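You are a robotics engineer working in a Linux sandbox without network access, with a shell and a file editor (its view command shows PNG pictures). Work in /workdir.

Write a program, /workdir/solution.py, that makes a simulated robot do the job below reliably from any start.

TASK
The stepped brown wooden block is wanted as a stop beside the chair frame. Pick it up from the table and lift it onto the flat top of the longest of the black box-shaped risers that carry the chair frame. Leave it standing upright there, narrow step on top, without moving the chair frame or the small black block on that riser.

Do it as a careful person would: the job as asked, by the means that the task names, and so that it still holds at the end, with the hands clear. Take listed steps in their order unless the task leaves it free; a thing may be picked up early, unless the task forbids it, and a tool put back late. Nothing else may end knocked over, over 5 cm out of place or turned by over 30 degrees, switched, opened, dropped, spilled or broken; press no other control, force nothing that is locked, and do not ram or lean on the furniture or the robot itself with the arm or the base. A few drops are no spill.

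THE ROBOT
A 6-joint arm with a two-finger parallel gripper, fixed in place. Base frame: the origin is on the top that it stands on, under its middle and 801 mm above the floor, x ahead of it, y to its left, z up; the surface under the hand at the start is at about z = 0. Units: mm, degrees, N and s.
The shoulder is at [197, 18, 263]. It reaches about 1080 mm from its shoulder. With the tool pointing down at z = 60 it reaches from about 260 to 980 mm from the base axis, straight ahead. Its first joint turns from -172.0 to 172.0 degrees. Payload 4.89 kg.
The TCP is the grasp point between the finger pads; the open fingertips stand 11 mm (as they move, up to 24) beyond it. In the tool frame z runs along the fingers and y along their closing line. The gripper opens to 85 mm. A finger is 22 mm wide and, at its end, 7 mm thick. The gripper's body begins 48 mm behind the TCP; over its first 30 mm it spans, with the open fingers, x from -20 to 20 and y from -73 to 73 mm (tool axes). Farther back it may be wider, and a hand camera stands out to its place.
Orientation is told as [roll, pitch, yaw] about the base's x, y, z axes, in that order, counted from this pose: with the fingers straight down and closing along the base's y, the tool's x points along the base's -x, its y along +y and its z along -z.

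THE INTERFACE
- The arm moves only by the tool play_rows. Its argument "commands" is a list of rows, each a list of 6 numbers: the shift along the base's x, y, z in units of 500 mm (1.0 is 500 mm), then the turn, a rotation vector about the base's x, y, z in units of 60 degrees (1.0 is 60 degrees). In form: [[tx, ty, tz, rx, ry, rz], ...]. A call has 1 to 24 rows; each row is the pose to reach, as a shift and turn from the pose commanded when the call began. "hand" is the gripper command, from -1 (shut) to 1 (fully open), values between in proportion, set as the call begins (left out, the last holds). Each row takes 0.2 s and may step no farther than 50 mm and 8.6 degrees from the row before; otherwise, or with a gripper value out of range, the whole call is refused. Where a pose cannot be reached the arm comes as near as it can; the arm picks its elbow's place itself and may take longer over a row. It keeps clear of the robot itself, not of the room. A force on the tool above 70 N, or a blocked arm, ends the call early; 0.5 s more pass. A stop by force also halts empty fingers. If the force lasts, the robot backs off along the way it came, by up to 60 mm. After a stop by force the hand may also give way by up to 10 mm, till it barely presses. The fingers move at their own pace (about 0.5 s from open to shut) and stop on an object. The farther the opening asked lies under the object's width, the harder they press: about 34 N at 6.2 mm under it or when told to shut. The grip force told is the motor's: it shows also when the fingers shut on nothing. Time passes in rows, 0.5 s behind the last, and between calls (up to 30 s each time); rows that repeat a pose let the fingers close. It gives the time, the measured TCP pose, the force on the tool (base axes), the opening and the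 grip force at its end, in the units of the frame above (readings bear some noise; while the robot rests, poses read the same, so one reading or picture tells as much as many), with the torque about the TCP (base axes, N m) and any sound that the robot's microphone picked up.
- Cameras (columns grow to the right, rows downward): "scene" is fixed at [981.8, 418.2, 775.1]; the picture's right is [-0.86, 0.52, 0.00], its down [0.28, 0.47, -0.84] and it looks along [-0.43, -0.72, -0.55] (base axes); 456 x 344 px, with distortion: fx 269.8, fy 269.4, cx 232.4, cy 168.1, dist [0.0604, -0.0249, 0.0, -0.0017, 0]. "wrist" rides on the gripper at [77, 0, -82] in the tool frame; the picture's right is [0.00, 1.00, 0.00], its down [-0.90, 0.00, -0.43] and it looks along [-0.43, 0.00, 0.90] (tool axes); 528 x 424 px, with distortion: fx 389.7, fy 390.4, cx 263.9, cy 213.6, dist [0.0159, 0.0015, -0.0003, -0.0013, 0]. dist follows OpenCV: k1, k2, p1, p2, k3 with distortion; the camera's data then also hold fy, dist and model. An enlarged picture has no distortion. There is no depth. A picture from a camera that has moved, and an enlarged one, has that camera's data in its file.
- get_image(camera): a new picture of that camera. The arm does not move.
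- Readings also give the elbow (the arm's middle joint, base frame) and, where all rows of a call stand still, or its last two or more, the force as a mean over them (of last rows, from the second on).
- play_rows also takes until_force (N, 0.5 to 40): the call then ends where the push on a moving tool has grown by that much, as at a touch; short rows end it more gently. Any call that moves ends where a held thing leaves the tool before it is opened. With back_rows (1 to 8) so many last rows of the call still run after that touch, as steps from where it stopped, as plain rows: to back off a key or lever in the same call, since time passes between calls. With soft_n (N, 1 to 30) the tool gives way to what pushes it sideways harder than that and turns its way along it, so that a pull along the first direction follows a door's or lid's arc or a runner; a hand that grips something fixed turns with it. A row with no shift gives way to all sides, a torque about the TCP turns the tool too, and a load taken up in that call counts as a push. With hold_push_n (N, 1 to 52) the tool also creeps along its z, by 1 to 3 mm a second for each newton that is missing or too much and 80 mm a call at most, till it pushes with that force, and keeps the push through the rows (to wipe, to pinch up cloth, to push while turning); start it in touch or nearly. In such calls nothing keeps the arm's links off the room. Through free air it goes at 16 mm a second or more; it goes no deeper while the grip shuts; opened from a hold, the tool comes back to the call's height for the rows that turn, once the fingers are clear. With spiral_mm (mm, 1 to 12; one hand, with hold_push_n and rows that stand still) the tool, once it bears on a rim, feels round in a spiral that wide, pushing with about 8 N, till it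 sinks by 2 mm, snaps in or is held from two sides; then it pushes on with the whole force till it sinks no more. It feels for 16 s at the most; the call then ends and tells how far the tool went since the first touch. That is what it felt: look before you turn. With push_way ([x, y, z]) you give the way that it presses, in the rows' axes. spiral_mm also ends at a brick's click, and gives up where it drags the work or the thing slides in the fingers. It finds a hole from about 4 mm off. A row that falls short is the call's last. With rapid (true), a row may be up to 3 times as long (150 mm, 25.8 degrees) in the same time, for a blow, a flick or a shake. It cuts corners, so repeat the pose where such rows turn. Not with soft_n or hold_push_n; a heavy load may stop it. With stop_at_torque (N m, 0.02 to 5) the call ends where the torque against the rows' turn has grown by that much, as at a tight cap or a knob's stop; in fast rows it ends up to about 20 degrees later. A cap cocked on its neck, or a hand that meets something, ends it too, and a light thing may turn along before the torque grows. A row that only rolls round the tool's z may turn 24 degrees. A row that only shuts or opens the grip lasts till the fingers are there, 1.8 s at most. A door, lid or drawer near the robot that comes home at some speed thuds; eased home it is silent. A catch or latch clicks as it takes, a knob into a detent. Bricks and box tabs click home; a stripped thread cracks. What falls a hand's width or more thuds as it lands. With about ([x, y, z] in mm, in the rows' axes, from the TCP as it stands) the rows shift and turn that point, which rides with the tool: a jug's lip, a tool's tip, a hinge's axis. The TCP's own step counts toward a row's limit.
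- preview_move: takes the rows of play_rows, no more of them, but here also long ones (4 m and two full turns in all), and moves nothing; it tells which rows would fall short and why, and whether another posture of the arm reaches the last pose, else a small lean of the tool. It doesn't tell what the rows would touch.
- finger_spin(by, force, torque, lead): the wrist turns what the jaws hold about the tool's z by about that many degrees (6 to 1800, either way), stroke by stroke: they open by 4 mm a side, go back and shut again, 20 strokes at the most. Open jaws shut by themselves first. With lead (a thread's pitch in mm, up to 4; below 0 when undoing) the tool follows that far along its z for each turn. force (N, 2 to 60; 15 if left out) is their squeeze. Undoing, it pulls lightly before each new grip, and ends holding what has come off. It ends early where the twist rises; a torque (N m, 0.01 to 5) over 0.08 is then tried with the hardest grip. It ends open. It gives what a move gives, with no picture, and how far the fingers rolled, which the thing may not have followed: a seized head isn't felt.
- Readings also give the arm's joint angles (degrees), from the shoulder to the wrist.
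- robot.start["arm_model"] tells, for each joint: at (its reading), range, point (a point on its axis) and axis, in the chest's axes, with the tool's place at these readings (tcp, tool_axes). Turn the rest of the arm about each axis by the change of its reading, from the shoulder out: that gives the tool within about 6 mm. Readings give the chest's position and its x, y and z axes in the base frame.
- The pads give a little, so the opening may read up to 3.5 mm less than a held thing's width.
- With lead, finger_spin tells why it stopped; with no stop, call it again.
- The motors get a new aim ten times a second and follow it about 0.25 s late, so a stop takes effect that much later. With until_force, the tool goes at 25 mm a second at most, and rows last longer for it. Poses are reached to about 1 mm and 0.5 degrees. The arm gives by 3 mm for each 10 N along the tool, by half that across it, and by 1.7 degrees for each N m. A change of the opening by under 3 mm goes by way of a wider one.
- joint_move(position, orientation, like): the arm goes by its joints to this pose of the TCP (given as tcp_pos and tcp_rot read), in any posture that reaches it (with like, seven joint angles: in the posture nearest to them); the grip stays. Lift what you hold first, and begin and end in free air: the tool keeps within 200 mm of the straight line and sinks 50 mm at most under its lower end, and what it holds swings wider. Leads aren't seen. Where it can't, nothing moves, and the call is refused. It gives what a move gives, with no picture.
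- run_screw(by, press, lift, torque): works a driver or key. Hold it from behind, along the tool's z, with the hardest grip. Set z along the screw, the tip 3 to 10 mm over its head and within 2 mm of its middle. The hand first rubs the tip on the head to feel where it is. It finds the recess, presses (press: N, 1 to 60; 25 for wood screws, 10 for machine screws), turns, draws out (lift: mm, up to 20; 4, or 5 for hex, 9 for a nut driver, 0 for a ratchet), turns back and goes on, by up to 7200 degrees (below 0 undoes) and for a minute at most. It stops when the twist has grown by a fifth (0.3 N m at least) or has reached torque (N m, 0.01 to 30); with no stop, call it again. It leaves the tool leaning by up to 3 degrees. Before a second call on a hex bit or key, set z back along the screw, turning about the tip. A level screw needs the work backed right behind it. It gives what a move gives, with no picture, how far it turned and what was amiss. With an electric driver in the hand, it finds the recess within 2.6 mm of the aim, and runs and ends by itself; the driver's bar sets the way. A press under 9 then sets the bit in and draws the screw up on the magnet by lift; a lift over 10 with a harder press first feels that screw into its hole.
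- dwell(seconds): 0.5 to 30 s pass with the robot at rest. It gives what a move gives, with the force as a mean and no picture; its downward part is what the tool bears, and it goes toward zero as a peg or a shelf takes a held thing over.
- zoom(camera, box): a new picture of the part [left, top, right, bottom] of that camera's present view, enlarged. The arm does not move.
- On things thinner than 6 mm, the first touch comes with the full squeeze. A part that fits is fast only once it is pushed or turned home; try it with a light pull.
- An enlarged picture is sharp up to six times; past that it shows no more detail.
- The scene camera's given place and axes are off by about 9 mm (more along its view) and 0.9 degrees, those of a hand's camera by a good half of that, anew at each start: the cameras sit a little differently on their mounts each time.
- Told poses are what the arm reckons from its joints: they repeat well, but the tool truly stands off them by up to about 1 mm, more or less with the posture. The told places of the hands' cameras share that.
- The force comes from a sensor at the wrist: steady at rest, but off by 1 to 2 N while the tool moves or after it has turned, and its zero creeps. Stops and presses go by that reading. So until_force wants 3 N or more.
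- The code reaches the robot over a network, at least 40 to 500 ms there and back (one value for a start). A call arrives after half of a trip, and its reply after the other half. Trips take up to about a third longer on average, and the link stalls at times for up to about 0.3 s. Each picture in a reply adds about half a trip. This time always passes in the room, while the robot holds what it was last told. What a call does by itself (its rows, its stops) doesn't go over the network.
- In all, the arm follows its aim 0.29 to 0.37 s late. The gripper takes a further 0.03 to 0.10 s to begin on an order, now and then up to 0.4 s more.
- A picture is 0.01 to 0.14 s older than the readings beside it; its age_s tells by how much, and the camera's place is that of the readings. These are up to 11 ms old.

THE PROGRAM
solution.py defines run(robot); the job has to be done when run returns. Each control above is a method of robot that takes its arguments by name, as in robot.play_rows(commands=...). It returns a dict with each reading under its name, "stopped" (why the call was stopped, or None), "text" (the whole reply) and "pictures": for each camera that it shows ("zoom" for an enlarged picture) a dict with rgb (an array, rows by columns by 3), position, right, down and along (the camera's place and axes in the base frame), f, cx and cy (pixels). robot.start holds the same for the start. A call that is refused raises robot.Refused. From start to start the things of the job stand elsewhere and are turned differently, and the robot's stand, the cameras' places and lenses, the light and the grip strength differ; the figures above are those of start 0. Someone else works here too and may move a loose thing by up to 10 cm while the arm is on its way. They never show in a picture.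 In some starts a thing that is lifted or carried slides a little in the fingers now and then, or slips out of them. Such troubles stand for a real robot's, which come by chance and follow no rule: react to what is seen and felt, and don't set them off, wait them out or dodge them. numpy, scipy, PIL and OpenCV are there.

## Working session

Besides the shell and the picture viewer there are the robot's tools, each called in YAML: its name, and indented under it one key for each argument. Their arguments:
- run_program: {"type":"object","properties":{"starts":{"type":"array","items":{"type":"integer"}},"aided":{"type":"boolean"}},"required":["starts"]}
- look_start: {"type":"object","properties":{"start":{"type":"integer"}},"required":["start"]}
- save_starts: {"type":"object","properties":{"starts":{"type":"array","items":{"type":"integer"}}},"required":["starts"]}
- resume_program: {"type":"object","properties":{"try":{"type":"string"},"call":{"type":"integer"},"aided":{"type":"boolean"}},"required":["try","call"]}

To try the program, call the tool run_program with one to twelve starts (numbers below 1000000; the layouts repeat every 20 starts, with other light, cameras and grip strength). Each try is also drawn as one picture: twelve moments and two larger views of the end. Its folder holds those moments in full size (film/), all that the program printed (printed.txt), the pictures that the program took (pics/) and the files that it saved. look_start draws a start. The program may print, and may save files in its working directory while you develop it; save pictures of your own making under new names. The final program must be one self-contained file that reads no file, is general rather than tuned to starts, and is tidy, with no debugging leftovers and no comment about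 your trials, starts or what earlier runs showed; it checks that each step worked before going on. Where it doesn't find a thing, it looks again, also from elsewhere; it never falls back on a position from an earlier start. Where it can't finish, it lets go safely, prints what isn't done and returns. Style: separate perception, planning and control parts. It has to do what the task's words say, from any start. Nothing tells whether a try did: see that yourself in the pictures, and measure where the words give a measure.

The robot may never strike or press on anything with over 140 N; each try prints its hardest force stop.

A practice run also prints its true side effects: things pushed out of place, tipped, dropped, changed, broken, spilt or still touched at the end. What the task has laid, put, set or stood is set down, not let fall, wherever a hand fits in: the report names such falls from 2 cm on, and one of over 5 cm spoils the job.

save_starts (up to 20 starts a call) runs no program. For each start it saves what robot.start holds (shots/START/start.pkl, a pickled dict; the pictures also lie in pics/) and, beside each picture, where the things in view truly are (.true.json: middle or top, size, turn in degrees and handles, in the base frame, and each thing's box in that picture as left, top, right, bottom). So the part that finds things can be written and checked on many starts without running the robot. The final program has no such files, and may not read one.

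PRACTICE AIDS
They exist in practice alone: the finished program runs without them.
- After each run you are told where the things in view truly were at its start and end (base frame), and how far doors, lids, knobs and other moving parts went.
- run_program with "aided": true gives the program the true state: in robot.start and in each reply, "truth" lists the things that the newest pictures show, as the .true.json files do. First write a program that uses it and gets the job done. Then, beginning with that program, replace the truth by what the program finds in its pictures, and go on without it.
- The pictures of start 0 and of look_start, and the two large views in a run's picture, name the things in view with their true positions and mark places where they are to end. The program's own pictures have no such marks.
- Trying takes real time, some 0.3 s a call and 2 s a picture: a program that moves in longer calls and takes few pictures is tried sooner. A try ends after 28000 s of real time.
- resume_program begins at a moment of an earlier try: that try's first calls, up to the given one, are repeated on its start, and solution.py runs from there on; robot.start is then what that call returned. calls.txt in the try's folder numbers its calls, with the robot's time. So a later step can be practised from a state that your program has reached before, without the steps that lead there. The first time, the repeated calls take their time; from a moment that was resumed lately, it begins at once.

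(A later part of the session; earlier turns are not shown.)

```bash
cd /workdir/dev/src; cat 4_job.py
```

```text
# ======================================================================================
# The job
# ======================================================================================

# The part of the riser in front of the chair frame, which the hand's camera has to see.
RISER_FRONT = np.array([*product((-60, 60, 188), (-135, -50, 30), [RISER_HEIGHT + 2]),
                        (215, -162, 80), (215, 50, 80)])


class Job:
    """Survey the bench, find the block, stand it up if need be, and take it to the riser."""

    ATTEMPTS = 14

    def __init__(self, robot):
        self.arm = Arm(robot.start)
        self.hand = Hand(robot, self.arm)
        self.planner = Planner(self.arm)
        self.mount = Mount()
        self.bench = None
        self.block = None         # where the block was last known to be
        self.grip = None          # how it is held, while it is held
        self.taken_from = None    # the tool's pose when it was picked up
        self.loose = []           # other things on the table near it
        self.free_places = []

    def do(self):
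        self.survey()
        for _ in range(self.ATTEMPTS):
            try:
                self.locate_block()
                upright = rest_of(self.block) == "upright"
                plan = self.planner.grip_and_spot(self.block, self.bench, self.loose) if upright else None
                if plan is None:
                    self.turn_over()
                else:
                    self.check_result(self.take_to_riser(*plan))
                    return
            except Setback as setback:
                print(f"Setback: {setback}.")
                self.free_hand()
        raise GiveUp("it did not work in several attempts")

    # ---- Looking ----

    @property
    def supports(self):
        return [RISER.at(self.bench.riser), BASE_PLATE]

    def picture(self, camera="wrist"):
        parts = self.arm.spheres(self.hand.joints, tool_spheres(self.hand.gap))
        robot = np.vstack([middles[0] for middles, _ in parts]), np.hstack([radii for _, radii in parts])
        picture = Picture(self.hand.call("get_image", camera=camera)["pictures"][camera], robot)
        if camera == "wrist":
            picture.pose = picture.told @ self.mount.offset
        return picture

    def look_at(self, points, distance, views, slants=(20, 30, 40)):
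        """A picture of the points, from a side unlike the earlier views; adds to those."""
        view = self.planner.view(self.hand.joints, points, distance, slants,
                                 tool_spheres(FULL_OPENING), self.obstacles(), views)
        if view is None:
            raise Setback("there is no place to look from")
        self.travel(view)
        if self.hand.gap < FULL_OPENING - 4:
            self.hand.set_opening(FULL_OPENING)
        views.append(view)
        return self.picture()

    def survey(self):
        """Find the chair frame from afar, then measure the riser and what is on it from close."""
        views = []
        for _ in range(4):
            score, chair = find_chair(self.picture("scene"))[0]
            try:
                if score < 0.42:
                    self.hand.slide(raised(self.hand.pose, 50))
                    raise Setback("the chair frame is not plain to see")
                self.bench = self.measure_bench(chair, views)
                self.planner.furnish(self.bench)
                return
            except Setback as setback:
                print(f"Setback: {setback}.")
        raise GiveUp("the long riser was not found")

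    def measure_bench(self, chair, views):
        seen = []
        for _ in range(4):
            riser = chair @ RISER_UNDER_CHAIR
            self.planner.furnish(Bench(chair, riser, None), doubt=10 if seen else 25)
            picture = self.look_at(carry(riser, RISER_FRONT), 380, views)
            score, riser = find_riser(picture, chair)
            if score < 0.55:
                continue
            seen = [(other, pose) for other, pose in seen if is_near(pose, riser, 35, 5)] + [(picture, riser)]
            chair = levelled(riser) @ inverse(RISER_UNDER_CHAIR)
            if len(seen) > 1:
                pictures, seeming = map(list, zip(*seen))
                self.mount = Mount()
                riser = self.mount.learn(RISER_OUTLINE, levelled(riser), pictures, seeming, chair_bars(chair))
                seen = [(other, riser) for other in pictures]
                seat = find_seat(pictures, riser)
                black_block = find_black_block(pictures, riser, seat.pose)
                if seat.score > 0.35 and black_block.score > 0.35:
                    return Bench(seat.pose, riser, black_block.pose)
        raise Setback("the riser could not be measured")

    def places_to_search(self):
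        if self.block is not None:
            yield self.block[:3, 3]
        for _, patch in brown_patches(self.picture("scene"))[:3]:
            yield patch[:3, 3]
        yield carry(self.bench.riser, RISER_FRONT.mean(0))[0]
        for distance, heading in product((400, 700), (0, -35, 35, -70, 70)):
            yield carry(pose_at(yaw=heading), [distance, 0, 30])[0]

    def locate_block(self):
        """Find the block, however it rests, and what stands around it."""
        for place in self.places_to_search():
            self.block = pose_at(*place)
            try:
                if self.measure_block():
                    return
            except Setback as setback:
                print(f"Setback: {setback}.")
        raise GiveUp("the wooden block was not found")

    def measure_block(self):
        """Look for the block near self.block till two views agree on it. Tells if they do."""
        views, earlier = [], None
        for _ in range(5):
            points = self.block[:3, 3] + CORNER_SIGNS * [50, 50, 15]
            picture = self.look_at(points, 250, views, slants=(20, 30))
            del views[:-1]
            found = [sighting for sighting in find_block(picture, self.supports) if sighting.score > 0.3]
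            if not found and earlier is None:
                return False
            if not found:
                earlier = None
                continue
            self.block = found[0].pose
            if earlier is not None and self.agree([earlier[0], picture], earlier[1][:3] + found[:3]):
                return True
            earlier = picture, found
        return False

    def agree(self, pictures, sightings):
        """Take the sighting that both pictures bear out, if there is one."""
        rivals = []
        for _, pose in distinct(sightings, 20):
            seeming = [seeming_block(picture, pose, self.supports) for picture in pictures]
            scores = [score for score, _ in seeming]
            rivals.append((np.mean(scores) + min(scores), pose, [pose for _, pose in seeming]))
        score, pose, seeming = max(rivals, key=lambda rival: rival[0])
        if score < 1.1:
            return False
        if score > 1.4 and len(self.mount.things) < 3:
            pose = self.mount.learn(BLOCK_OUTLINE, pose, pictures, seeming, self.supports)
        self.block = settle_block(pictures, pose, self.supports).pose
        known = self.planner.fixtures + self.supports
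        self.loose = [box for picture in pictures for box in find_loose_things(picture, self.block, known)]
        self.free_places += [place for picture in pictures for place in find_free_places(picture, self.block, known)]
        return True

    def block_is_there(self):
        score, block = settle_block([self.picture()], self.block, self.supports)
        return score > 0.4 and is_near(block, self.block, 7, 6)

    def check_result(self, spot):
        """Step back and see that the block stands where it was left and the rest is as it was."""
        self.locate_block()
        if not is_near(self.block, spot, 12, 12):
            raise Setback("the block does not stand where it was left")
        print("Done: the block stands upright on the long riser, beside the chair frame.")

    # ---- Moving ----

    def obstacles(self):
        standing = self.block is not None and self.grip is None
        return self.loose + [BLOCK.at(self.block)] if standing else self.loose

    def route_to(self, goal):
        on_tool = tool_spheres(self.hand.gap) if self.grip is None else held_spheres(self.grip)
        joints, reached = self.arm.solve(goal)
        for _ in range(3 if reached[0] else 0):
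            path = self.planner.route(self.hand.joints, joints[0], on_tool, self.obstacles())
            if path is not None:
                return [self.hand.pose, *path[1:-1], goal]
        raise Setback("there is no free way for the arm")

    def follow(self, path):
        if not self.hand.follow(path, 35 if self.grip is None else 28):
            raise Setback(self.hand.reading["stopped"] or "the arm fell short")

    def travel(self, goal):
        self.follow(self.route_to(goal))

    def pick(self, grip):
        """Grasp the block, having seen that it is still in its place, and lift it."""
        tool = self.block @ grip
        self.travel(backed_off(tool))
        self.hand.set_opening(grip_opening(grip))
        if not self.block_is_there():
            raise Setback("the block is no longer where it was seen")
        if self.hand.slide(tool, until_force=8) or not self.block_is_there():
            self.hand.slide(backed_off(tool))
            raise Setback("the block did not come between the fingers")
        self.hand.set_opening(0)
        if abs(self.hand.gap - grip_width(grip)) > 4:
            self.hand.set_opening(grip_opening(grip))
            self.hand.slide(backed_off(tool))
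            raise Setback("the fingers did not shut on the block")
        self.grip, self.taken_from = grip, tool
        self.hand.slide(raised(tool, 70 if tool[2, 3] < 100 else 45), pace=15)
        self.block_has_slid()

    def block_has_slid(self):
        """Check that the block is still held. If it has slid in the fingers, note how."""
        if abs(self.hand.gap - grip_width(self.grip)) > 4:
            raise Setback("the block slipped from its grip")
        score, block = find_held_block(self.picture(), self.hand.pose, self.grip)
        grip = inverse(block) @ self.hand.pose
        if score < 0.45:
            raise Setback("the block is not seen in its grip")
        if is_near(grip, self.grip, 5, 4):
            return False
        self.grip = in_plane(grip, self.grip)
        return True

    def set_down(self, target):
        """Lower the block to a pose till the surface bears it, let go and draw back."""
        tool = target @ self.grip
        self.hand.slide(raised(tool, 35), until_force=6)
        for _ in range(3):
            self.hand.slide(raised(target @ self.grip, -12), pace=4, until_force=4)
            self.block_has_slid()
            if abs((self.hand.pose @ inverse(self.grip) - target)[2, 3]) < 7:
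                self.let_go()
                return
        raise Setback("the block did not come to rest on the surface")

    def let_go(self):
        self.block = self.hand.pose @ inverse(self.grip)
        self.hand.set_opening(grip_opening(self.grip))
        self.grip = None
        self.hand.slide(backed_off(self.hand.pose))

    def take_to_riser(self, grip, spot):
        """Carry the block to the riser, checking its hold short of the edge and over the spot."""
        riser = Box(self.bench.riser, (*2 * RISER.half[:2], 2000))
        self.pick(grip)
        for _ in range(6):
            if self.grip is not grip:
                grip = self.grip
                spot, worth = self.planner.spot(grip, self.bench)
                if worth < 20:
                    raise Setback("the block has slid too far to be stood on the riser")
            path = self.route_to(raised(spot @ grip))
            outside = np.argmax(riser.distance(np.array(path)[:, :3, 3]) < 90)
            short = not is_near(path[0], path[outside], 40, 180)
            self.follow(path[:outside + 1] if short else path)
            if not self.block_has_slid() and not short:
                self.set_down(spot)
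                return spot
        raise Setback("the block keeps sliding in the fingers")

    def turn_over(self):
        places = self.free_places + [self.block[:2, 3]] * bool(self.block[2, 3] < 60)
        plan = self.planner.turn_over(self.block, places, self.loose) if places else None
        if plan is None:
            raise GiveUp(f"the block rests {rest_of(self.block)} where the hand cannot take it")
        grip, target = plan
        print(f"The block rests {rest_of(self.block)}; setting it {rest_of(target)} on the table.")
        self.pick(grip)
        self.travel(raised(target @ self.grip))
        self.block_has_slid()
        self.set_down(target)

    def free_hand(self):
        """After a setback, put back whatever is still held; else note where it may have fallen."""
        if self.grip is None:
            return
        self.hand.set_opening(0)
        if self.hand.gap > 8:
            try:
                self.travel(raised(self.taken_from, 70))
            except Setback as setback:
                print(f"Setback: {setback}.")
        for _ in range(4):
            if self.hand.gap < 8 or self.hand.slide(raised(self.hand.pose, -90), pace=4, until_force=4):
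                break
        if self.hand.gap > 8:
            self.let_go()
        else:
            place = self.hand.pose[:3, 3]
            over_riser = self.supports[0].distance(place * [1, 1, 0]) <= 0
            self.grip, self.block = None, pose_at(*place[:2], 30 + RISER_HEIGHT * over_riser)


def run(robot):
    job = Job(robot)
    try:
        job.do()
    except (GiveUp, Setback) as trouble:
        print(f"Not done: the block is not stood on the long riser, because {trouble}.")
        try:
            job.free_hand()
        except Setback as setback:
            print(f"The hand could not be freed: {setback}.")
```

run_program:
  starts: [0,1,2,14]
  aided: true

```text
start 0: the program ran to its end; ended at 93 s after 36 calls; force stops 0; side effects: none; picture: runs/010_start0/film.png
truly, at the start (base frame, mm): stepped wooden block middle [606.0, 124.0, 37.0], turned 159.0 degrees; long riser top top [382.0, -523.0, 159.0], turned 135.0 degrees; chair frame middle [409.0, -646.0, 366.0], turned 146.0 degrees; long stop block middle [403.0, -505.0, 178.0], turned 149.0 degrees; long riser block middle [321.0, -550.0, 80.0], turned 135.0 degrees
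truly, at the end (base frame, mm): stepped wooden block middle [315.0, -463.0, 197.0], turned 105.0 degrees; long riser top top [382.0, -523.0, 159.0], turned 135.0 degrees; chair frame middle [409.0, -646.0, 366.0], turned 146.0 degrees; long stop block middle [403.0, -505.0, 178.0], turned 149.0 degrees; long riser block middle [321.0, -550.0, 80.0], turned 135.0 degrees
Done: the block stands upright on the long riser, beside the chair frame.

start 1: the program ran to its end; ended at 562 s after 217 calls; force stops 0; side effects: none; picture: runs/010_start1/film.png
truly, at the start (base frame, mm): stepped wooden block middle [367.0, -181.0, 37.0], turned -117.0 degrees; long riser top top [-40.0, 300.0, 159.0], turned 0.0 degrees; chair frame middle [-146.0, 367.0, 366.0], turned 11.0 degrees; long stop block middle [-42.0, 272.0, 178.0], turned 14.0 degrees
truly, at the end (base frame, mm): stepped wooden block middle [50.0, 314.0, 197.0], turned -169.0 degrees; long riser top top [-40.0, 300.0, 159.0], turned 0.0 degrees; chair frame middle [-146.0, 367.0, 366.0], turned 11.0 degrees; long stop block middle [-42.0, 272.0, 178.0], turned 14.0 degrees; seat board middle [240.0, 693.0, 39.0], turned 0.0 degrees; black base slab middle [272.0, 687.0, 17.0], turned 0.0 degrees; long riser block middle [-16.0, 362.0, 80.0], turned 0.0 degrees
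Setback: stopped in row 19: the held thing left the tool; the commanded pose is now the measured one.
The block rests on its front; setting it on one end on the table.
The block rests on one end; setting it upright on the table.
Setback: stopped in row 7: the held thing left the tool; the commanded pose is now the measured one.
The block rests on its back; setting it on one end on the table.
The block rests on one end; setting it upright on the table.
Setback: the arm fell short.
Setback: the arm fell short.
Setback: there is no place to look from.
Setback: there is no place to look from.
Setback: the arm fell short.
Setback: there is no place to look from.
Not done: the block is not stood on the long riser, because the wooden block was not found.

start 2: the program ran to its end; ended at 258 s after 99 calls; force stops 0; side effects: none; picture: runs/010_start2/film.png
truly, at the start (base frame, mm): stepped wooden block middle [406.0, -178.0, 37.0], turned 149.0 degrees; long riser top top [-40.0, 300.0, 159.0], turned 0.0 degrees; chair frame middle [-146.0, 367.0, 366.0], turned 11.0 degrees; long stop block middle [-42.0, 272.0, 178.0], turned 14.0 degrees; long spacer block middle [500.0, -150.0, 25.0], turned 0.0 degrees
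truly, at the end (base frame, mm): stepped wooden block middle [62.0, 302.0, 197.0], turned -159.0 degrees; long riser top top [-40.0, 300.0, 159.0], turned 0.0 degrees; chair frame middle [-146.0, 367.0, 366.0], turned 11.0 degrees; long stop block middle [-42.0, 272.0, 178.0], turned 14.0 degrees; seat board middle [240.0, 693.0, 39.0], turned 0.0 degrees; black base slab middle [272.0, 687.0, 17.0], turned 0.0 degrees; long riser block middle [-16.0, 362.0, 80.0], turned 0.0 degrees
Setback: the arm fell short.
Setback: the arm fell short.
Setback: the arm fell short.
Not done: the block is not stood on the long riser, because the wooden block was not found.

start 14: the program ran to its end; ended at 78 s after 32 calls; force stops 0; side effects: none; picture: runs/010_start14/film.png
truly, at the start (base frame, mm): stepped wooden block middle [501.0, 153.0, 37.0], turned -93.0 degrees; long riser top top [417.0, -488.0, 159.0], turned 135.0 degrees; chair frame middle [444.0, -611.0, 366.0], turned 146.0 degrees; long stop block middle [438.0, -470.0, 178.0], turned 149.0 degrees; long riser block middle [356.0, -515.0, 80.0], turned 135.0 degrees
truly, at the end (base frame, mm): stepped wooden block middle [356.0, -429.0, 197.0], turned -75.0 degrees; long riser top top [417.0, -488.0, 159.0], turned 135.0 degrees; chair frame middle [444.0, -611.0, 366.0], turned 146.0 degrees; long stop block middle [438.0, -470.0, 178.0], turned 149.0 degrees; long riser block middle [356.0, -515.0, 80.0], turned 135.0 degrees
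Done: the block stands upright on the long riser, beside the chair frame.
```

```bash
cd /workdir; cut -c1-220 runs/010_start2/log.txt | head -130
```

```text
#1 picture 0 scene TRUE [406.0, -178.0, 37.0] yaw 149.0 tilt 0
find_chair 5.9s [<0.64 [-145.9, 352.2, 0.0] x[0.98, 0.18, 0.0] up[0.0, 0.0, 1.0]>, <0.61 [-146.1, 352.7, 0.0] x[0.98, 0.18, 0.0] up[0.0, 0.0, 1.0]>, <0.57 [-146.1, 351.6, 0.0] x[0.98, 0.18, 0.0] up[0.0, 0.0, 1.0]>]#9
#2 t=10.3 rows=19 {} pos=[389.7, 244.7, 406.4] q=[16, -9, 0, 102, 84, 88, -89] gap=85.2 F=[-1.4, -0.4, 3.1]  
#3 t=14.9 rows=19 {} pos=[251.9, 395.2, 459.3] q=[44, 0, 0, 85, 67, 85, -167] gap=85.2 F=[-2.1, -0.7, 4.2]  
#4 picture 1 wrist TRUE [406.0, -178.0, 37.0] yaw 149.0 tilt 0
find_riser 1.6s <0.73 [-18.3, 353.8, -5.3] x[1.0, -0.0, -0.0] up[-0.0, 0.0, 1.0]>
#5 t=19.4 rows=9 {} pos=[270.0, 248.4, 459.6] q=[17, -20, 0, 102, 65, 80, -150] gap=85.2 F=[-2.1, -0.5, 4.3]  
#6 picture 2 wrist TRUE [406.0, -178.0, 37.0] yaw 149.0 tilt 0
find_riser 1.8s <0.77 [-26.1, 356.6, -6.8] x[1.0, 0.0, -0.01] up[-0.01, 0.0, 1.0]>
learn 0.0s [-16.8, 362.1, 0.0] x[1.0, -0.0, 0.0] up[0.0, 0.0, 1.0]
find_seat 0.5s <0.55 [-132.4, 370.5, 0.0] x[0.99, 0.17, 0.0] up[0.0, 0.0, 1.0]>
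find_black_block 1.2s <0.56 [-44.7, 271.0, 0.0] x[0.96, 0.27, 0.0] up[0.0, 0.0, 1.0]>
#7 picture 3 scene TRUE [406.0, -178.0, 37.0] yaw 149.0 tilt 0
#8 t=28.8 rows=22 {} pos=[472.5, -307.9, 185.1] q=[-52, 13, 0, 117, 130, 90, -127] gap=85.2 F=[-1.4, -0.1, 2.8]  
#9 picture 4 wrist TRUE [406.0, -178.0, 37.0] yaw 149.0 tilt 0
find_block 0.5s [<0.61 [404.3, -173.0, 37.0] x[-0.87, 0.5, 0.0] up[0.0, 0.0, 1.0]>, <0.29 [418.2, -165.6, 18.0] x[0.81, -0.58, 0.0] up[0.0, -1.0, 0.0]>, <0.29 [413.9, -187.4, 37.0] x[-0.85, 0.52, 0.0] up[0.0, 0.0, -1.0]>
#10 t=33.4 rows=14 {} pos=[368.9, -172.3, 185.6] q=[-58, -14, 0, 146, 137, 82, -57] gap=85.2 F=[0.0, -0.5, 0.6]  
#11 picture 5 wrist TRUE [406.0, -178.0, 37.0] yaw 149.0 tilt 0
find_block 0.7s [<0.74 [407.8, -176.7, 37.0] x[-0.86, 0.52, 0.0] up[0.0, 0.0, 1.0]>, <0.56 [407.7, -176.7, 37.0] x[0.85, -0.52, 0.0] up[0.0, 0.0, -1.0]>, <0.50 [407.8, -176.7, 37.0] x[-0.86, 0.52, 0.0] up[0.0, 0.0, -1.0]
seeming_block 0.1s <0.62 [404.7, -177.4, 43.2] x[-0.86, 0.51, 0.0] up[0.0, 0.0, 1.0]>
seeming_block 0.1s <0.74 [405.1, -177.1, 43.2] x[-0.86, 0.51, 0.0] up[0.0, 0.0, 1.0]>
seeming_block 0.0s <0.44 [404.6, -176.5, 41.9] x[0.86, -0.51, 0.0] up[0.0, 0.01, -1.0]>
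seeming_block 0.0s <0.56 [405.3, -177.1, 42.2] x[0.86, -0.51, -0.0] up[-0.0, 0.01, -1.0]>
seeming_block 0.0s <0.39 [405.3, -179.2, 36.4] x[-0.84, 0.53, -0.07] up[-0.07, -0.13, -0.99]>
seeming_block 0.1s <0.54 [403.8, -177.5, 40.5] x[-0.86, 0.51, 0.03] up[0.03, -0.05, -1.0]>
find_loose_things 0.0s [Box[502.0, -139.0, 25.0]/28]#1
find_loose_things 0.0s [Box[528.0, -146.0, 25.0]/23]#1
agree 0.5s True
grip_and_spot 2.7s [[-4.2, 0.0, 9.1] x[0.91, -0.0, 0.42] up[0.42, 0.0, -0.91], [61.1, 301.9, 197.0] x[-0.94, -0.34, 0.0] up[0.0, 0.0, 1.0]]#2
#12 t=40.2 rows=9 {} pos=[442.2, -196.6, 123.3] q=[-42, 20, 0, 115, 111, 95, -10] gap=85.2 F=[0.7, 0.4, -0.7]  
#13 t=41.8 rows=3 {'hand': 0.46} pos=[442.1, -196.7, 123.2] q=[-42, 20, 0, 115, 111, 95, -10] gap=62.0 F=[0.6, 0.8, -0.9]  
#14 picture 6 wrist TRUE [406.0, -178.0, 37.0] yaw 149.0 tilt 0
block_is_there 1.9s True
#15 t=46.4 rows=5 {'until_force': 8} pos=[411.6, -178.8, 46.4] q=[-43, 26, 0, 123, 125, 95, -11] gap=62.0 F=[0.2, -0.1, 0.2]  
#16 picture 7 wrist TRUE [406.0, -178.0, 37.0] yaw 149.0 tilt 0
block_is_there 2.6s True
#17 t=48.4 rows=3 {'hand': -1.0} pos=[411.7, -179.0, 46.8] q=[-44, 26, 0, 123, 125, 95, -11] gap=36.8 F=[-0.9, 0.6, 2.4]  
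#18 t=50.2 rows=5 {} pos=[410.9, -178.3, 116.3] q=[-44, 17, 0, 121, 114, 95, -12] gap=36.8 F=[0.5, 0.0, -2.6]  
#19 picture 8 wrist TRUE [406.0, -175.0, 107.0] yaw 150.0 tilt 1
find_held_block 0.2s <0.97 [408.8, -175.8, 111.0] x[-0.86, 0.5, 0.02] up[0.02, 0.02, 1.0]>
block_has_slid 2.0s False
#20 t=55.5 rows=17 {} pos=[259.2, 211.1, 233.5] q=[13, -14, 0, 132, 95, 84, 15] gap=36.8 F=[-0.1, -0.4, -1.4]  
#21 picture 9 wrist TRUE [254.0, 212.0, 224.0] yaw 177.0 tilt 2
find_held_block 0.2s <0.95 [256.3, 212.2, 228.6] x[-1.0, 0.05, -0.0] up[-0.0, 0.03, 1.0]>
block_has_slid 2.7s False
#22 t=58.6 rows=9 {} pos=[76.9, 302.2, 250.6] q=[49, -17, 0, 131, 93, 78, 28] gap=36.8 F=[0.3, -0.6, -0.6]  
PRINT Setback: the arm fell short.
#23 t=60.1 rows=3 {'hand': -1.0} pos=[77.1, 302.2, 250.5] q=[49, -17, 0, 131, 93, 78, 28] gap=36.8 F=[-0.1, -0.5, -1.0]  
#24 t=64.2 rows=14 {} pos=[346.0, 121.2, 221.5] q=[-7, -9, 0, 130, 98, 85, 13] gap=36.8 F=[0.1, 0.6, -1.2]  
#25 t=67.8 rows=14 {} pos=[411.1, -177.9, 116.0] q=[-43, 17, 0, 121, 114, 95, -12] gap=36.8 F=[0.6, 0.1, -1.9]  
#26 t=72.5 rows=23 {'until_force': 4} pos=[410.6, -177.7, 47.0] q=[-43, 26, 0, 123, 125, 95, -12] gap=36.8 F=[-0.4, 0.2, -1.8] stopped in row 20: the force on the tool changed b 
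#27 t=74.2 rows=3 {'hand': 0.46} pos=[412.1, -178.2, 47.1] q=[-43, 26, 0, 123, 124, 95, -12] gap=62.4 F=[-0.3, -0.1, 0.0]  
#28 t=76.0 rows=5 {} pos=[442.4, -196.2, 124.0] q=[-42, 20, 0, 115, 110, 95, -11] gap=62.4 F=[-0.2, -0.6, -0.4]  
#29 t=78.5 rows=8 {} pos=[402.4, -167.6, 190.4] q=[-47, -6, 0, 136, 130, 90, 14] gap=62.4 F=[0.2, -0.7, -0.9]  
#30 t=80.1 rows=3 {'hand': 1.0} pos=[402.5, -167.7, 190.5] q=[-47, -6, 0, 136, 130, 90, 14] gap=85.2 F=[0.1, -0.8, -0.7]  
#31 picture 10 wrist TRUE [406.0, -175.0, 37.0] yaw 151.0 tilt 0
find_block 0.6s [<0.69 [406.3, -176.1, 37.0] x[-0.88, 0.48, 0.0] up[0.0, 0.0, 1.0]>, <0.63 [406.3, -175.9, 37.0] x[-0.88, 0.48, 0.0] up[0.0, 0.0, -1.0]>, <0.62 [406.3, -176.0, 37.0] x[0.88, -0.48, 0.0] up[0.0, 0.0, -1.0]
#32 t=84.7 rows=14 {} pos=[412.6, -169.9, 189.3] q=[-46, -4, 0, 135, 131, 90, 89] gap=85.2 F=[0.8, 0.2, -2.1]  
#33 picture 11 wrist TRUE [406.0, -175.0, 37.0] yaw 151.0 tilt 0
find_block 0.7s [<0.84 [404.7, -177.6, 37.0] x[-0.87, 0.49, 0.0] up[0.0, 0.0, 1.0]>, <0.73 [404.6, -178.1, 37.0] x[-0.87, 0.49, 0.0] up[0.0, 0.0, -1.0]>, <0.61 [404.6, -178.2, 37.0] x[0.87, -0.49, 0.0] up[0.0, 0.0, -1.0]
seeming_block 0.1s <0.72 [406.2, -174.8, 42.9] x[-0.87, 0.48, 0.01] up[0.01, -0.01, 1.0]>
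seeming_block 0.1s <0.86 [405.3, -175.5, 43.4] x[-0.88, 0.48, -0.0] up[-0.0, -0.0, 1.0]>
seeming_block 0.1s <0.65 [406.0, -174.2, 44.9] x[-0.87, 0.49, 0.01] up[0.01, -0.0, -1.0]>
seeming_block 0.0s <0.77 [405.3, -175.5, 43.4] x[-0.88, 0.48, -0.01] up[-0.01, 0.0, -1.0]>
seeming_block 0.1s <0.66 [406.2, -173.5, 45.1] x[0.87, -0.49, -0.01] up[-0.01, -0.02, -1.0]>
seeming_block 0.1s <0.73 [407.3, -174.0, 44.7] x[0.89, -0.46, 0.07] up[0.07, -0.05, -1.0]>
learn 0.1s [405.2, -174.7, 37.0] x[-0.87, 0.48, 0.0] up[0.0, 0.0, 1.0]
find_loose_things 0.0s [Box[513.0, -152.0, 25.0]/24]#1
find_loose_things 0.0s []#0
agree 0.7s True
grip_and_spot 3.2s [[-4.2, 0.0, 9.1] x[0.91, -0.0, 0.42] up[0.42, 0.0, -0.91], [61.1, 301.9, 197.0] x[-0.94, -0.34, 0.0] up[0.0, 0.0, 1.0]]#2
#34 t=94.3 rows=20 {} pos=[440.8, -194.0, 123.1] q=[-42, 20, 0, 115, 111, 95, -12] gap=85.2 F=[-0.5, -0.2, 0.1]  
#35 t=95.9 rows=3 {'hand': 0.46} pos=[440.8, -193.9, 123.0] q=[-42, 20, 0, 115, 111, 95, -12] gap=62.4 F=[-0.7, 0.1, 0.1]  
#36 picture 12 wrist TRUE [406.0, -175.0, 37.0] yaw 151.0 tilt 0
block_is_there 1.5s True
#37 t=100.4 rows=5 {'until_force': 8} pos=[408.7, -177.0, 46.4] q=[-43, 26, 0, 124, 125, 96, -13] gap=62.4 F=[0.6, -0.5, 0.2]  
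#38 picture 13 wrist TRUE [406.0, -175.0, 37.0] yaw 151.0 tilt 0
block_is_there 2.1s True
#39 t=102.5 rows=3 {'hand': -1.0} pos=[409.0, -177.0, 46.9] q=[-43, 26, 0, 124, 125, 96, -13] gap=37.2 F=[1.2, -0.3, 1.7]  
#40 t=104.4 rows=5 {} pos=[408.2, -176.8, 115.0] q=[-43, 17, 0, 122, 114, 96, -13] gap=36.8 F=[0.3, -0.5, -2.3]  
#41 picture 14 wrist TRUE [405.0, -175.0, 105.0] yaw 152.0 tilt 1
find_held_block 0.1s <0.93 [404.2, -174.2, 106.2] x[-0.88, 0.47, 0.01] up[0.01, 0.02, 1.0]>
block_has_slid 1.6s False
#42 t=109.4 rows=16 {} pos=[238.1, 167.7, 228.8] q=[7, -21, 0, 137, 92, 87, 7] gap=36.8 F=[0.5, -0.8, -0.9]  
#43 picture 15 wrist TRUE [235.0, 168.0, 219.0] yaw -180.0 tilt 2
find_held_block 0.2s <0.95 [233.4, 168.7, 220.1] x[-1.0, -0.0, -0.02] up[-0.02, 0.03, 1.0]>
block_has_slid 2.6s False
#44 t=113.4 rows=11 {} pos=[67.4, 304.6, 250.3] q=[51, -16, 0, 131, 93, 78, 28] gap=36.8 F=[-0.5, -0.5, -0.4]  
#45 picture 16 wrist TRUE [64.0, 304.0, 241.0] yaw -158.0 tilt 1
find_held_block 0.2s <0.95 [62.6, 304.0, 241.8] x[-0.93, -0.37, 0.0] up[0.0, 0.02, 1.0]>
block_has_slid 2.0s False
#46 t=115.0 rows=1 {'until_force': 6} pos=[64.6, 302.9, 241.1] q=[51, -16, 0, 132, 95, 78, 29] gap=36.8 F=[0.3, -0.3, -0.8]  
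#47 t=117.9 rows=12 {'until_force': 4} pos=[64.9, 303.4, 207.0] q=[51, -13, 0, 136, 101, 78, 29] gap=36.8 F=[-0.2, -0.3, -1.8] stopped in row 11: the force on the tool changed b 
#48 picture 17 wrist TRUE [61.0, 302.0, 198.0] yaw -159.0 tilt 1
find_held_block 0.1s <0.95 [59.8, 302.8, 198.6] x[-0.93, -0.36, 0.01] up[0.01, 0.02, 1.0]>
block_has_slid 2.4s False
#49 t=120.0 rows=3 {'hand': 0.46} pos=[64.8, 303.5, 207.4] q=[51, -13, 0, 136, 101, 77, 28] gap=62.4 F=[0.2, -0.2, -0.6]  
#50 t=121.8 rows=5 {} pos=[99.7, 315.6, 283.5] q=[48, -15, 0, 125, 87, 78, 26] gap=62.4 F=[-0.1, -0.4, -0.9]  
#51 t=126.4 rows=17 {} pos=[164.0, 323.3, 371.1] q=[43, -18, 0, 113, 81, 83, -72] gap=62.4 F=[-1.8, -0.7, 2.4]  
#52 t=127.8 rows=17 {} pos=[161.4, 325.1, 374.9] q=[44, -18, 0, 113, 81, 83, -82] gap=62.4 F=[-1.8, -0.7, 2.1]  
PRINT Setback: the arm fell short.
#53 picture 18 scene TRUE [62.0, 302.0, 197.0] yaw -159.0 tilt 0
#54 t=132.3 rows=17 {} pos=[402.4, 125.9, 295.3] q=[-3, -17, 0, 126, 106, 87, -36] gap=62.4 F=[-0.8, -0.3, 0.5]  
#55 t=136.6 rows=17 {} pos=[380.3, -184.2, 235.6] q=[-50, -16, 0, 139, 132, 92, 10] gap=62.4 F=[1.0, 0.5, -2.2]  
#56 t=138.2 rows=3 {'hand': 1.0} pos=[379.8, -183.8, 235.6] q=[-50, -17, 0, 139, 132, 92, 10] gap=85.2 F=[0.7, -0.1, -2.3]  
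#57 picture 19 wrist TRUE [62.0, 302.0, 197.0] yaw -159.0 tilt 0
find_block 0.0s []#0
#58 t=143.0 rows=18 {} pos=[585.7, 286.9, 276.6] q=[15, 13, 0, 104, 125, 87, -19] gap=85.2 F=[-1.3, -0.8, 1.3]  
#59 t=147.6 rows=18 {} pos=[248.1, 734.2, 235.2] q=[63, 36, 0, 76, 118, 84, -41] gap=85.2 F=[-1.9, -0.7, 2.5]  
#60 picture 20 wrist TRUE [62.0, 302.0, 197.0] yaw -159.0 tilt 0
find_block 0.6s []#0
#61 t=152.7 rows=17 {} pos=[207.8, 620.0, 235.2] q=[62, 26, 0, 88, 108, 83, -133] gap=85.2 F=[-2.3, -1.1, 3.4]  
#62 picture 21 wrist TRUE [62.0, 302.0, 197.0] yaw -159.0 tilt 0
find_block 0.0s []#0
#63 t=156.8 rows=14 {} pos=[139.7, 327.0, 257.0] q=[49, -17, 0, 131, 106, 85, -152] gap=85.2 F=[-2.3, -1.0, 3.0]  
PRINT Setback: the arm fell short.
#64 t=161.1 rows=17 {} pos=[402.3, -8.7, 182.7] q=[-24, -11, 0, 142, 131, 90, -130] gap=85.2 F=[-1.9, -1.0, 2.5]  
#65 picture 22 wrist TRUE [62.0, 302.0, 197.0] yaw -159.0 tilt 0
find_block 0.0s []#0
#66 t=164.3 rows=9 {} pos=[323.3, -237.4, 182.6] q=[-64, -9, 0, 140, 131, 90, -124] gap=85.2 F=[-1.5, -0.7, 1.2]  
#67 picture 23 wrist TRUE [62.0, 302.0, 197.0] yaw -159.0 tilt 0
find_block 0.0s []#0
#68 t=168.3 rows=14 {} pos=[345.1, 165.1, 232.1] q=[-1, -21, 0, 139, 115, 81, -107] gap=85.2 F=[-1.8, -1.4, 2.9]  
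#69 picture 24 wrist TRUE [62.0, 302.0, 197.0] yaw -159.0 tilt 0
find_block 0.2s [<0.24 [175.5, 580.2, 50.0] x[-0.0, 0.0, 1.0] up[1.0, 0.0, 0.0]>, <0.24 [175.5, 580.3, 50.0] x[-0.0, 0.0, -1.0] up[-1.0, 0.0, 0.0]>, <0.23 [175.1, 579.8, 50.0] x[0.0, -0.0, -1.0] up[-1.0, 0.0, 0.0]>]#7
#70 t=173.2 rows=18 {} pos=[379.4, -147.2, 209.0] q=[-51, -14, 0, 138, 123, 85, -58] gap=85.2 F=[-0.6, 0.4, -0.1]  
#71 t=177.7 rows=18 {} pos=[136.9, -366.9, 182.8] q=[-99, -6, 0, 137, 131, 90, -9] gap=85.2 F=[1.2, 0.4, -3.4]  
#72 picture 25 wrist TRUE [62.0, 302.0, 197.0] yaw -159.0 tilt 0
find_block 0.6s [<0.62 [-31.1, -414.1, 50.0] x[-0.0, 0.0, -1.0] up[-1.0, 0.0, 0.0]>, <0.44 [-25.0, -418.2, 50.0] x[0.0, -0.0, -1.0] up[-1.0, 0.0, 0.0]>, <0.32 [-20.0, -430.1, 50.0] x[0.0, 0.0, 1.0] up[1.0, 0.0, 0.0]>]#7
#73 t=183.2 rows=19 {} pos=[33.1, -431.7, 252.0] q=[-106, -2, 0, 122, 120, 100, 89] gap=85.2 F=[1.7, 0.5, -4.5]  
```

View /workdir/runs/010_start1/film.png

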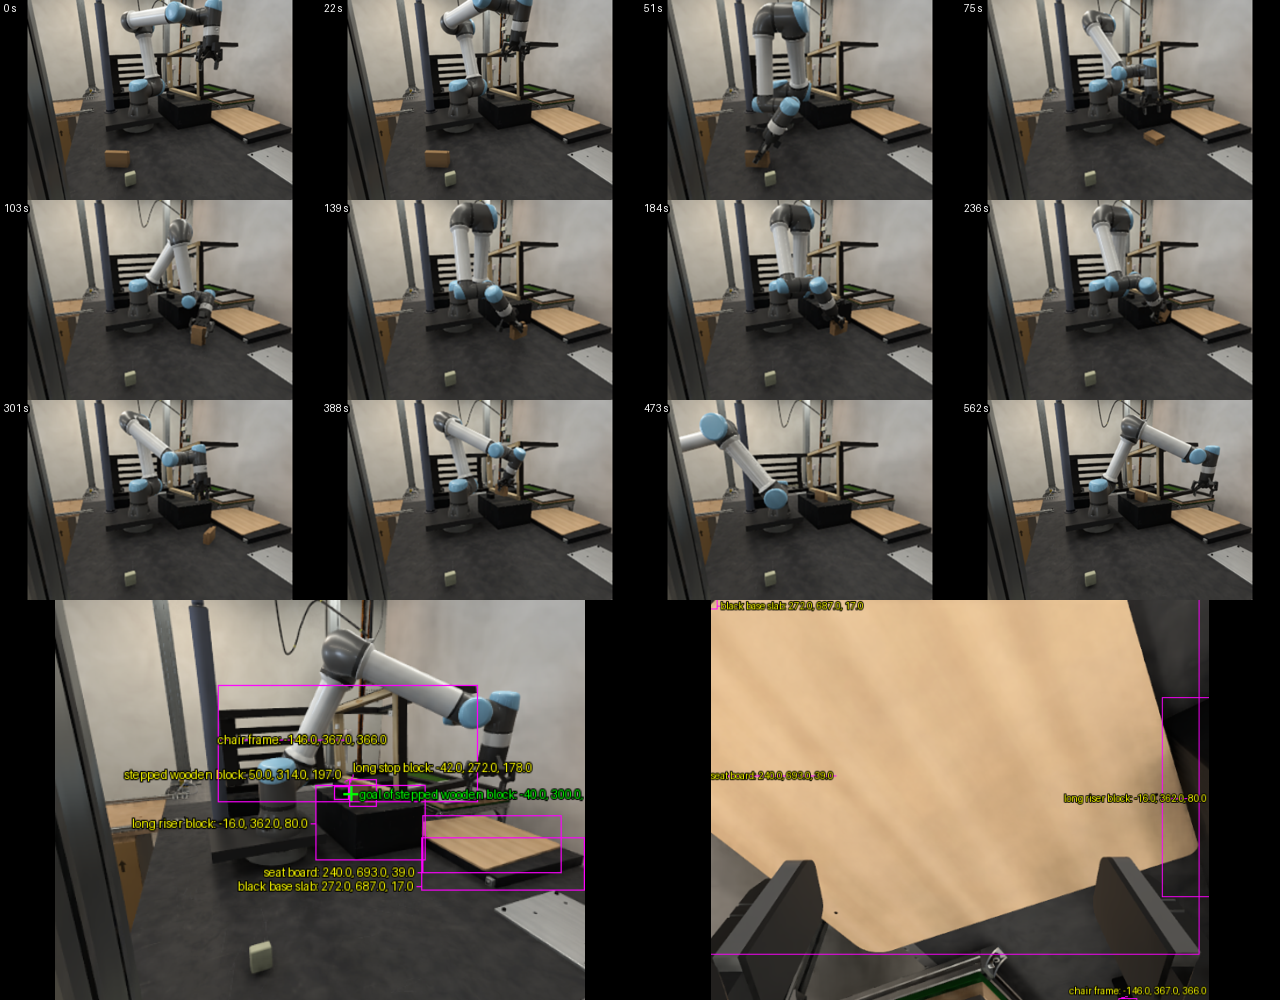

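```bash
cd /workdir; grep -B1 "fell short" runs/010_start*/log.txt | grep -v PRINT | cut -c1-200; grep -il "preview" runs/*/calls.txt; grep -h -i "short" runs/00[234]*/printed.txt | cut -c1-400 | head; sed -n 20,24p runs/010_start2/calls.txt | cut -c1-300; cat dev/lib.py
```

```text
runs/010_start1/log.txt-#135 t=332.6 rows=16 {} pos=[99.1, 290.5, 267.8] q=[52, -16, 0, 127, 90, 87, -1] gap=36.8 F=[-1.5, 2.7, -3.1]  
--
runs/010_start1/log.txt-#163 t=400.1 rows=19 {} pos=[127.6, 301.8, 343.8] q=[39, -19, 0, 119, 76, 76, -4] gap=62.4 F=[1.0, -0.7, 0.4]  
--
runs/010_start1/log.txt-#172 t=430.4 rows=18 {} pos=[188.6, 314.3, 291.1] q=[42, -18, 0, 126, 100, 87, -136] gap=85.2 F=[3.8, -4.5, 2.4]  
--
runs/010_start2/log.txt-#22 t=58.6 rows=9 {} pos=[76.9, 302.2, 250.6] q=[49, -17, 0, 131, 93, 78, 28] gap=36.8 F=[0.3, -0.6, -0.6]  
--
runs/010_start2/log.txt-#52 t=127.8 rows=17 {} pos=[161.4, 325.1, 374.9] q=[44, -18, 0, 113, 81, 83, -82] gap=62.4 F=[-1.8, -0.7, 2.1]  
--
runs/010_start2/log.txt-#63 t=156.8 rows=14 {} pos=[139.7, 327.0, 257.0] q=[49, -17, 0, 131, 106, 85, -152] gap=85.2 F=[-2.3, -1.0, 3.0]  
20 55.5 s play_rows
21 55.7 s get_image
22 58.6 s play_rows
23 60.1 s play_rows
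24 64.2 s play_rows
for _f in ('0_head','1_see','2_plan'): exec(open(f'/workdir/dev/src/{_f}.py').read())
import common as C, pickle, time, sys, glob
np.set_printoptions(precision=2,suppress=True,linewidth=200)
def roomW(s): r=C.room(s); return pose_at(r[0],r[1],yaw=np.degrees(r[2]))
def mkpic(arm,data,rd):
    q=np.array(rd['joint angles'],float)[arm.moving]; parts=arm.spheres(q,tool_spheres(rd['finger_gap']))
    return Picture(data,(np.vstack([m[0] for m,_ in parts]),np.concatenate([r for _,r in parts])))
def err(true,est): d,w=difference(true,est); return np.r_[d@true[:3,:3],w[2]].round(1)
def draw(im,pic,outline,pose,col=(0,255,0)):
    P=carry(pose,outline.points); ok=pic.shows(P,[b.at(pose) for b in outline.boxes])
    for u in pic.project(P[ok]).round().astype(int): im[u[1],u[0]]=col
def shown(pic):
    r=pic.light+(pic.warmth+pic.redness)/3; return np.clip(np.exp(np.stack([r,r-pic.redness,r-pic.warmth],-1)*.8)*80,0,255).astype(np.uint8)
```

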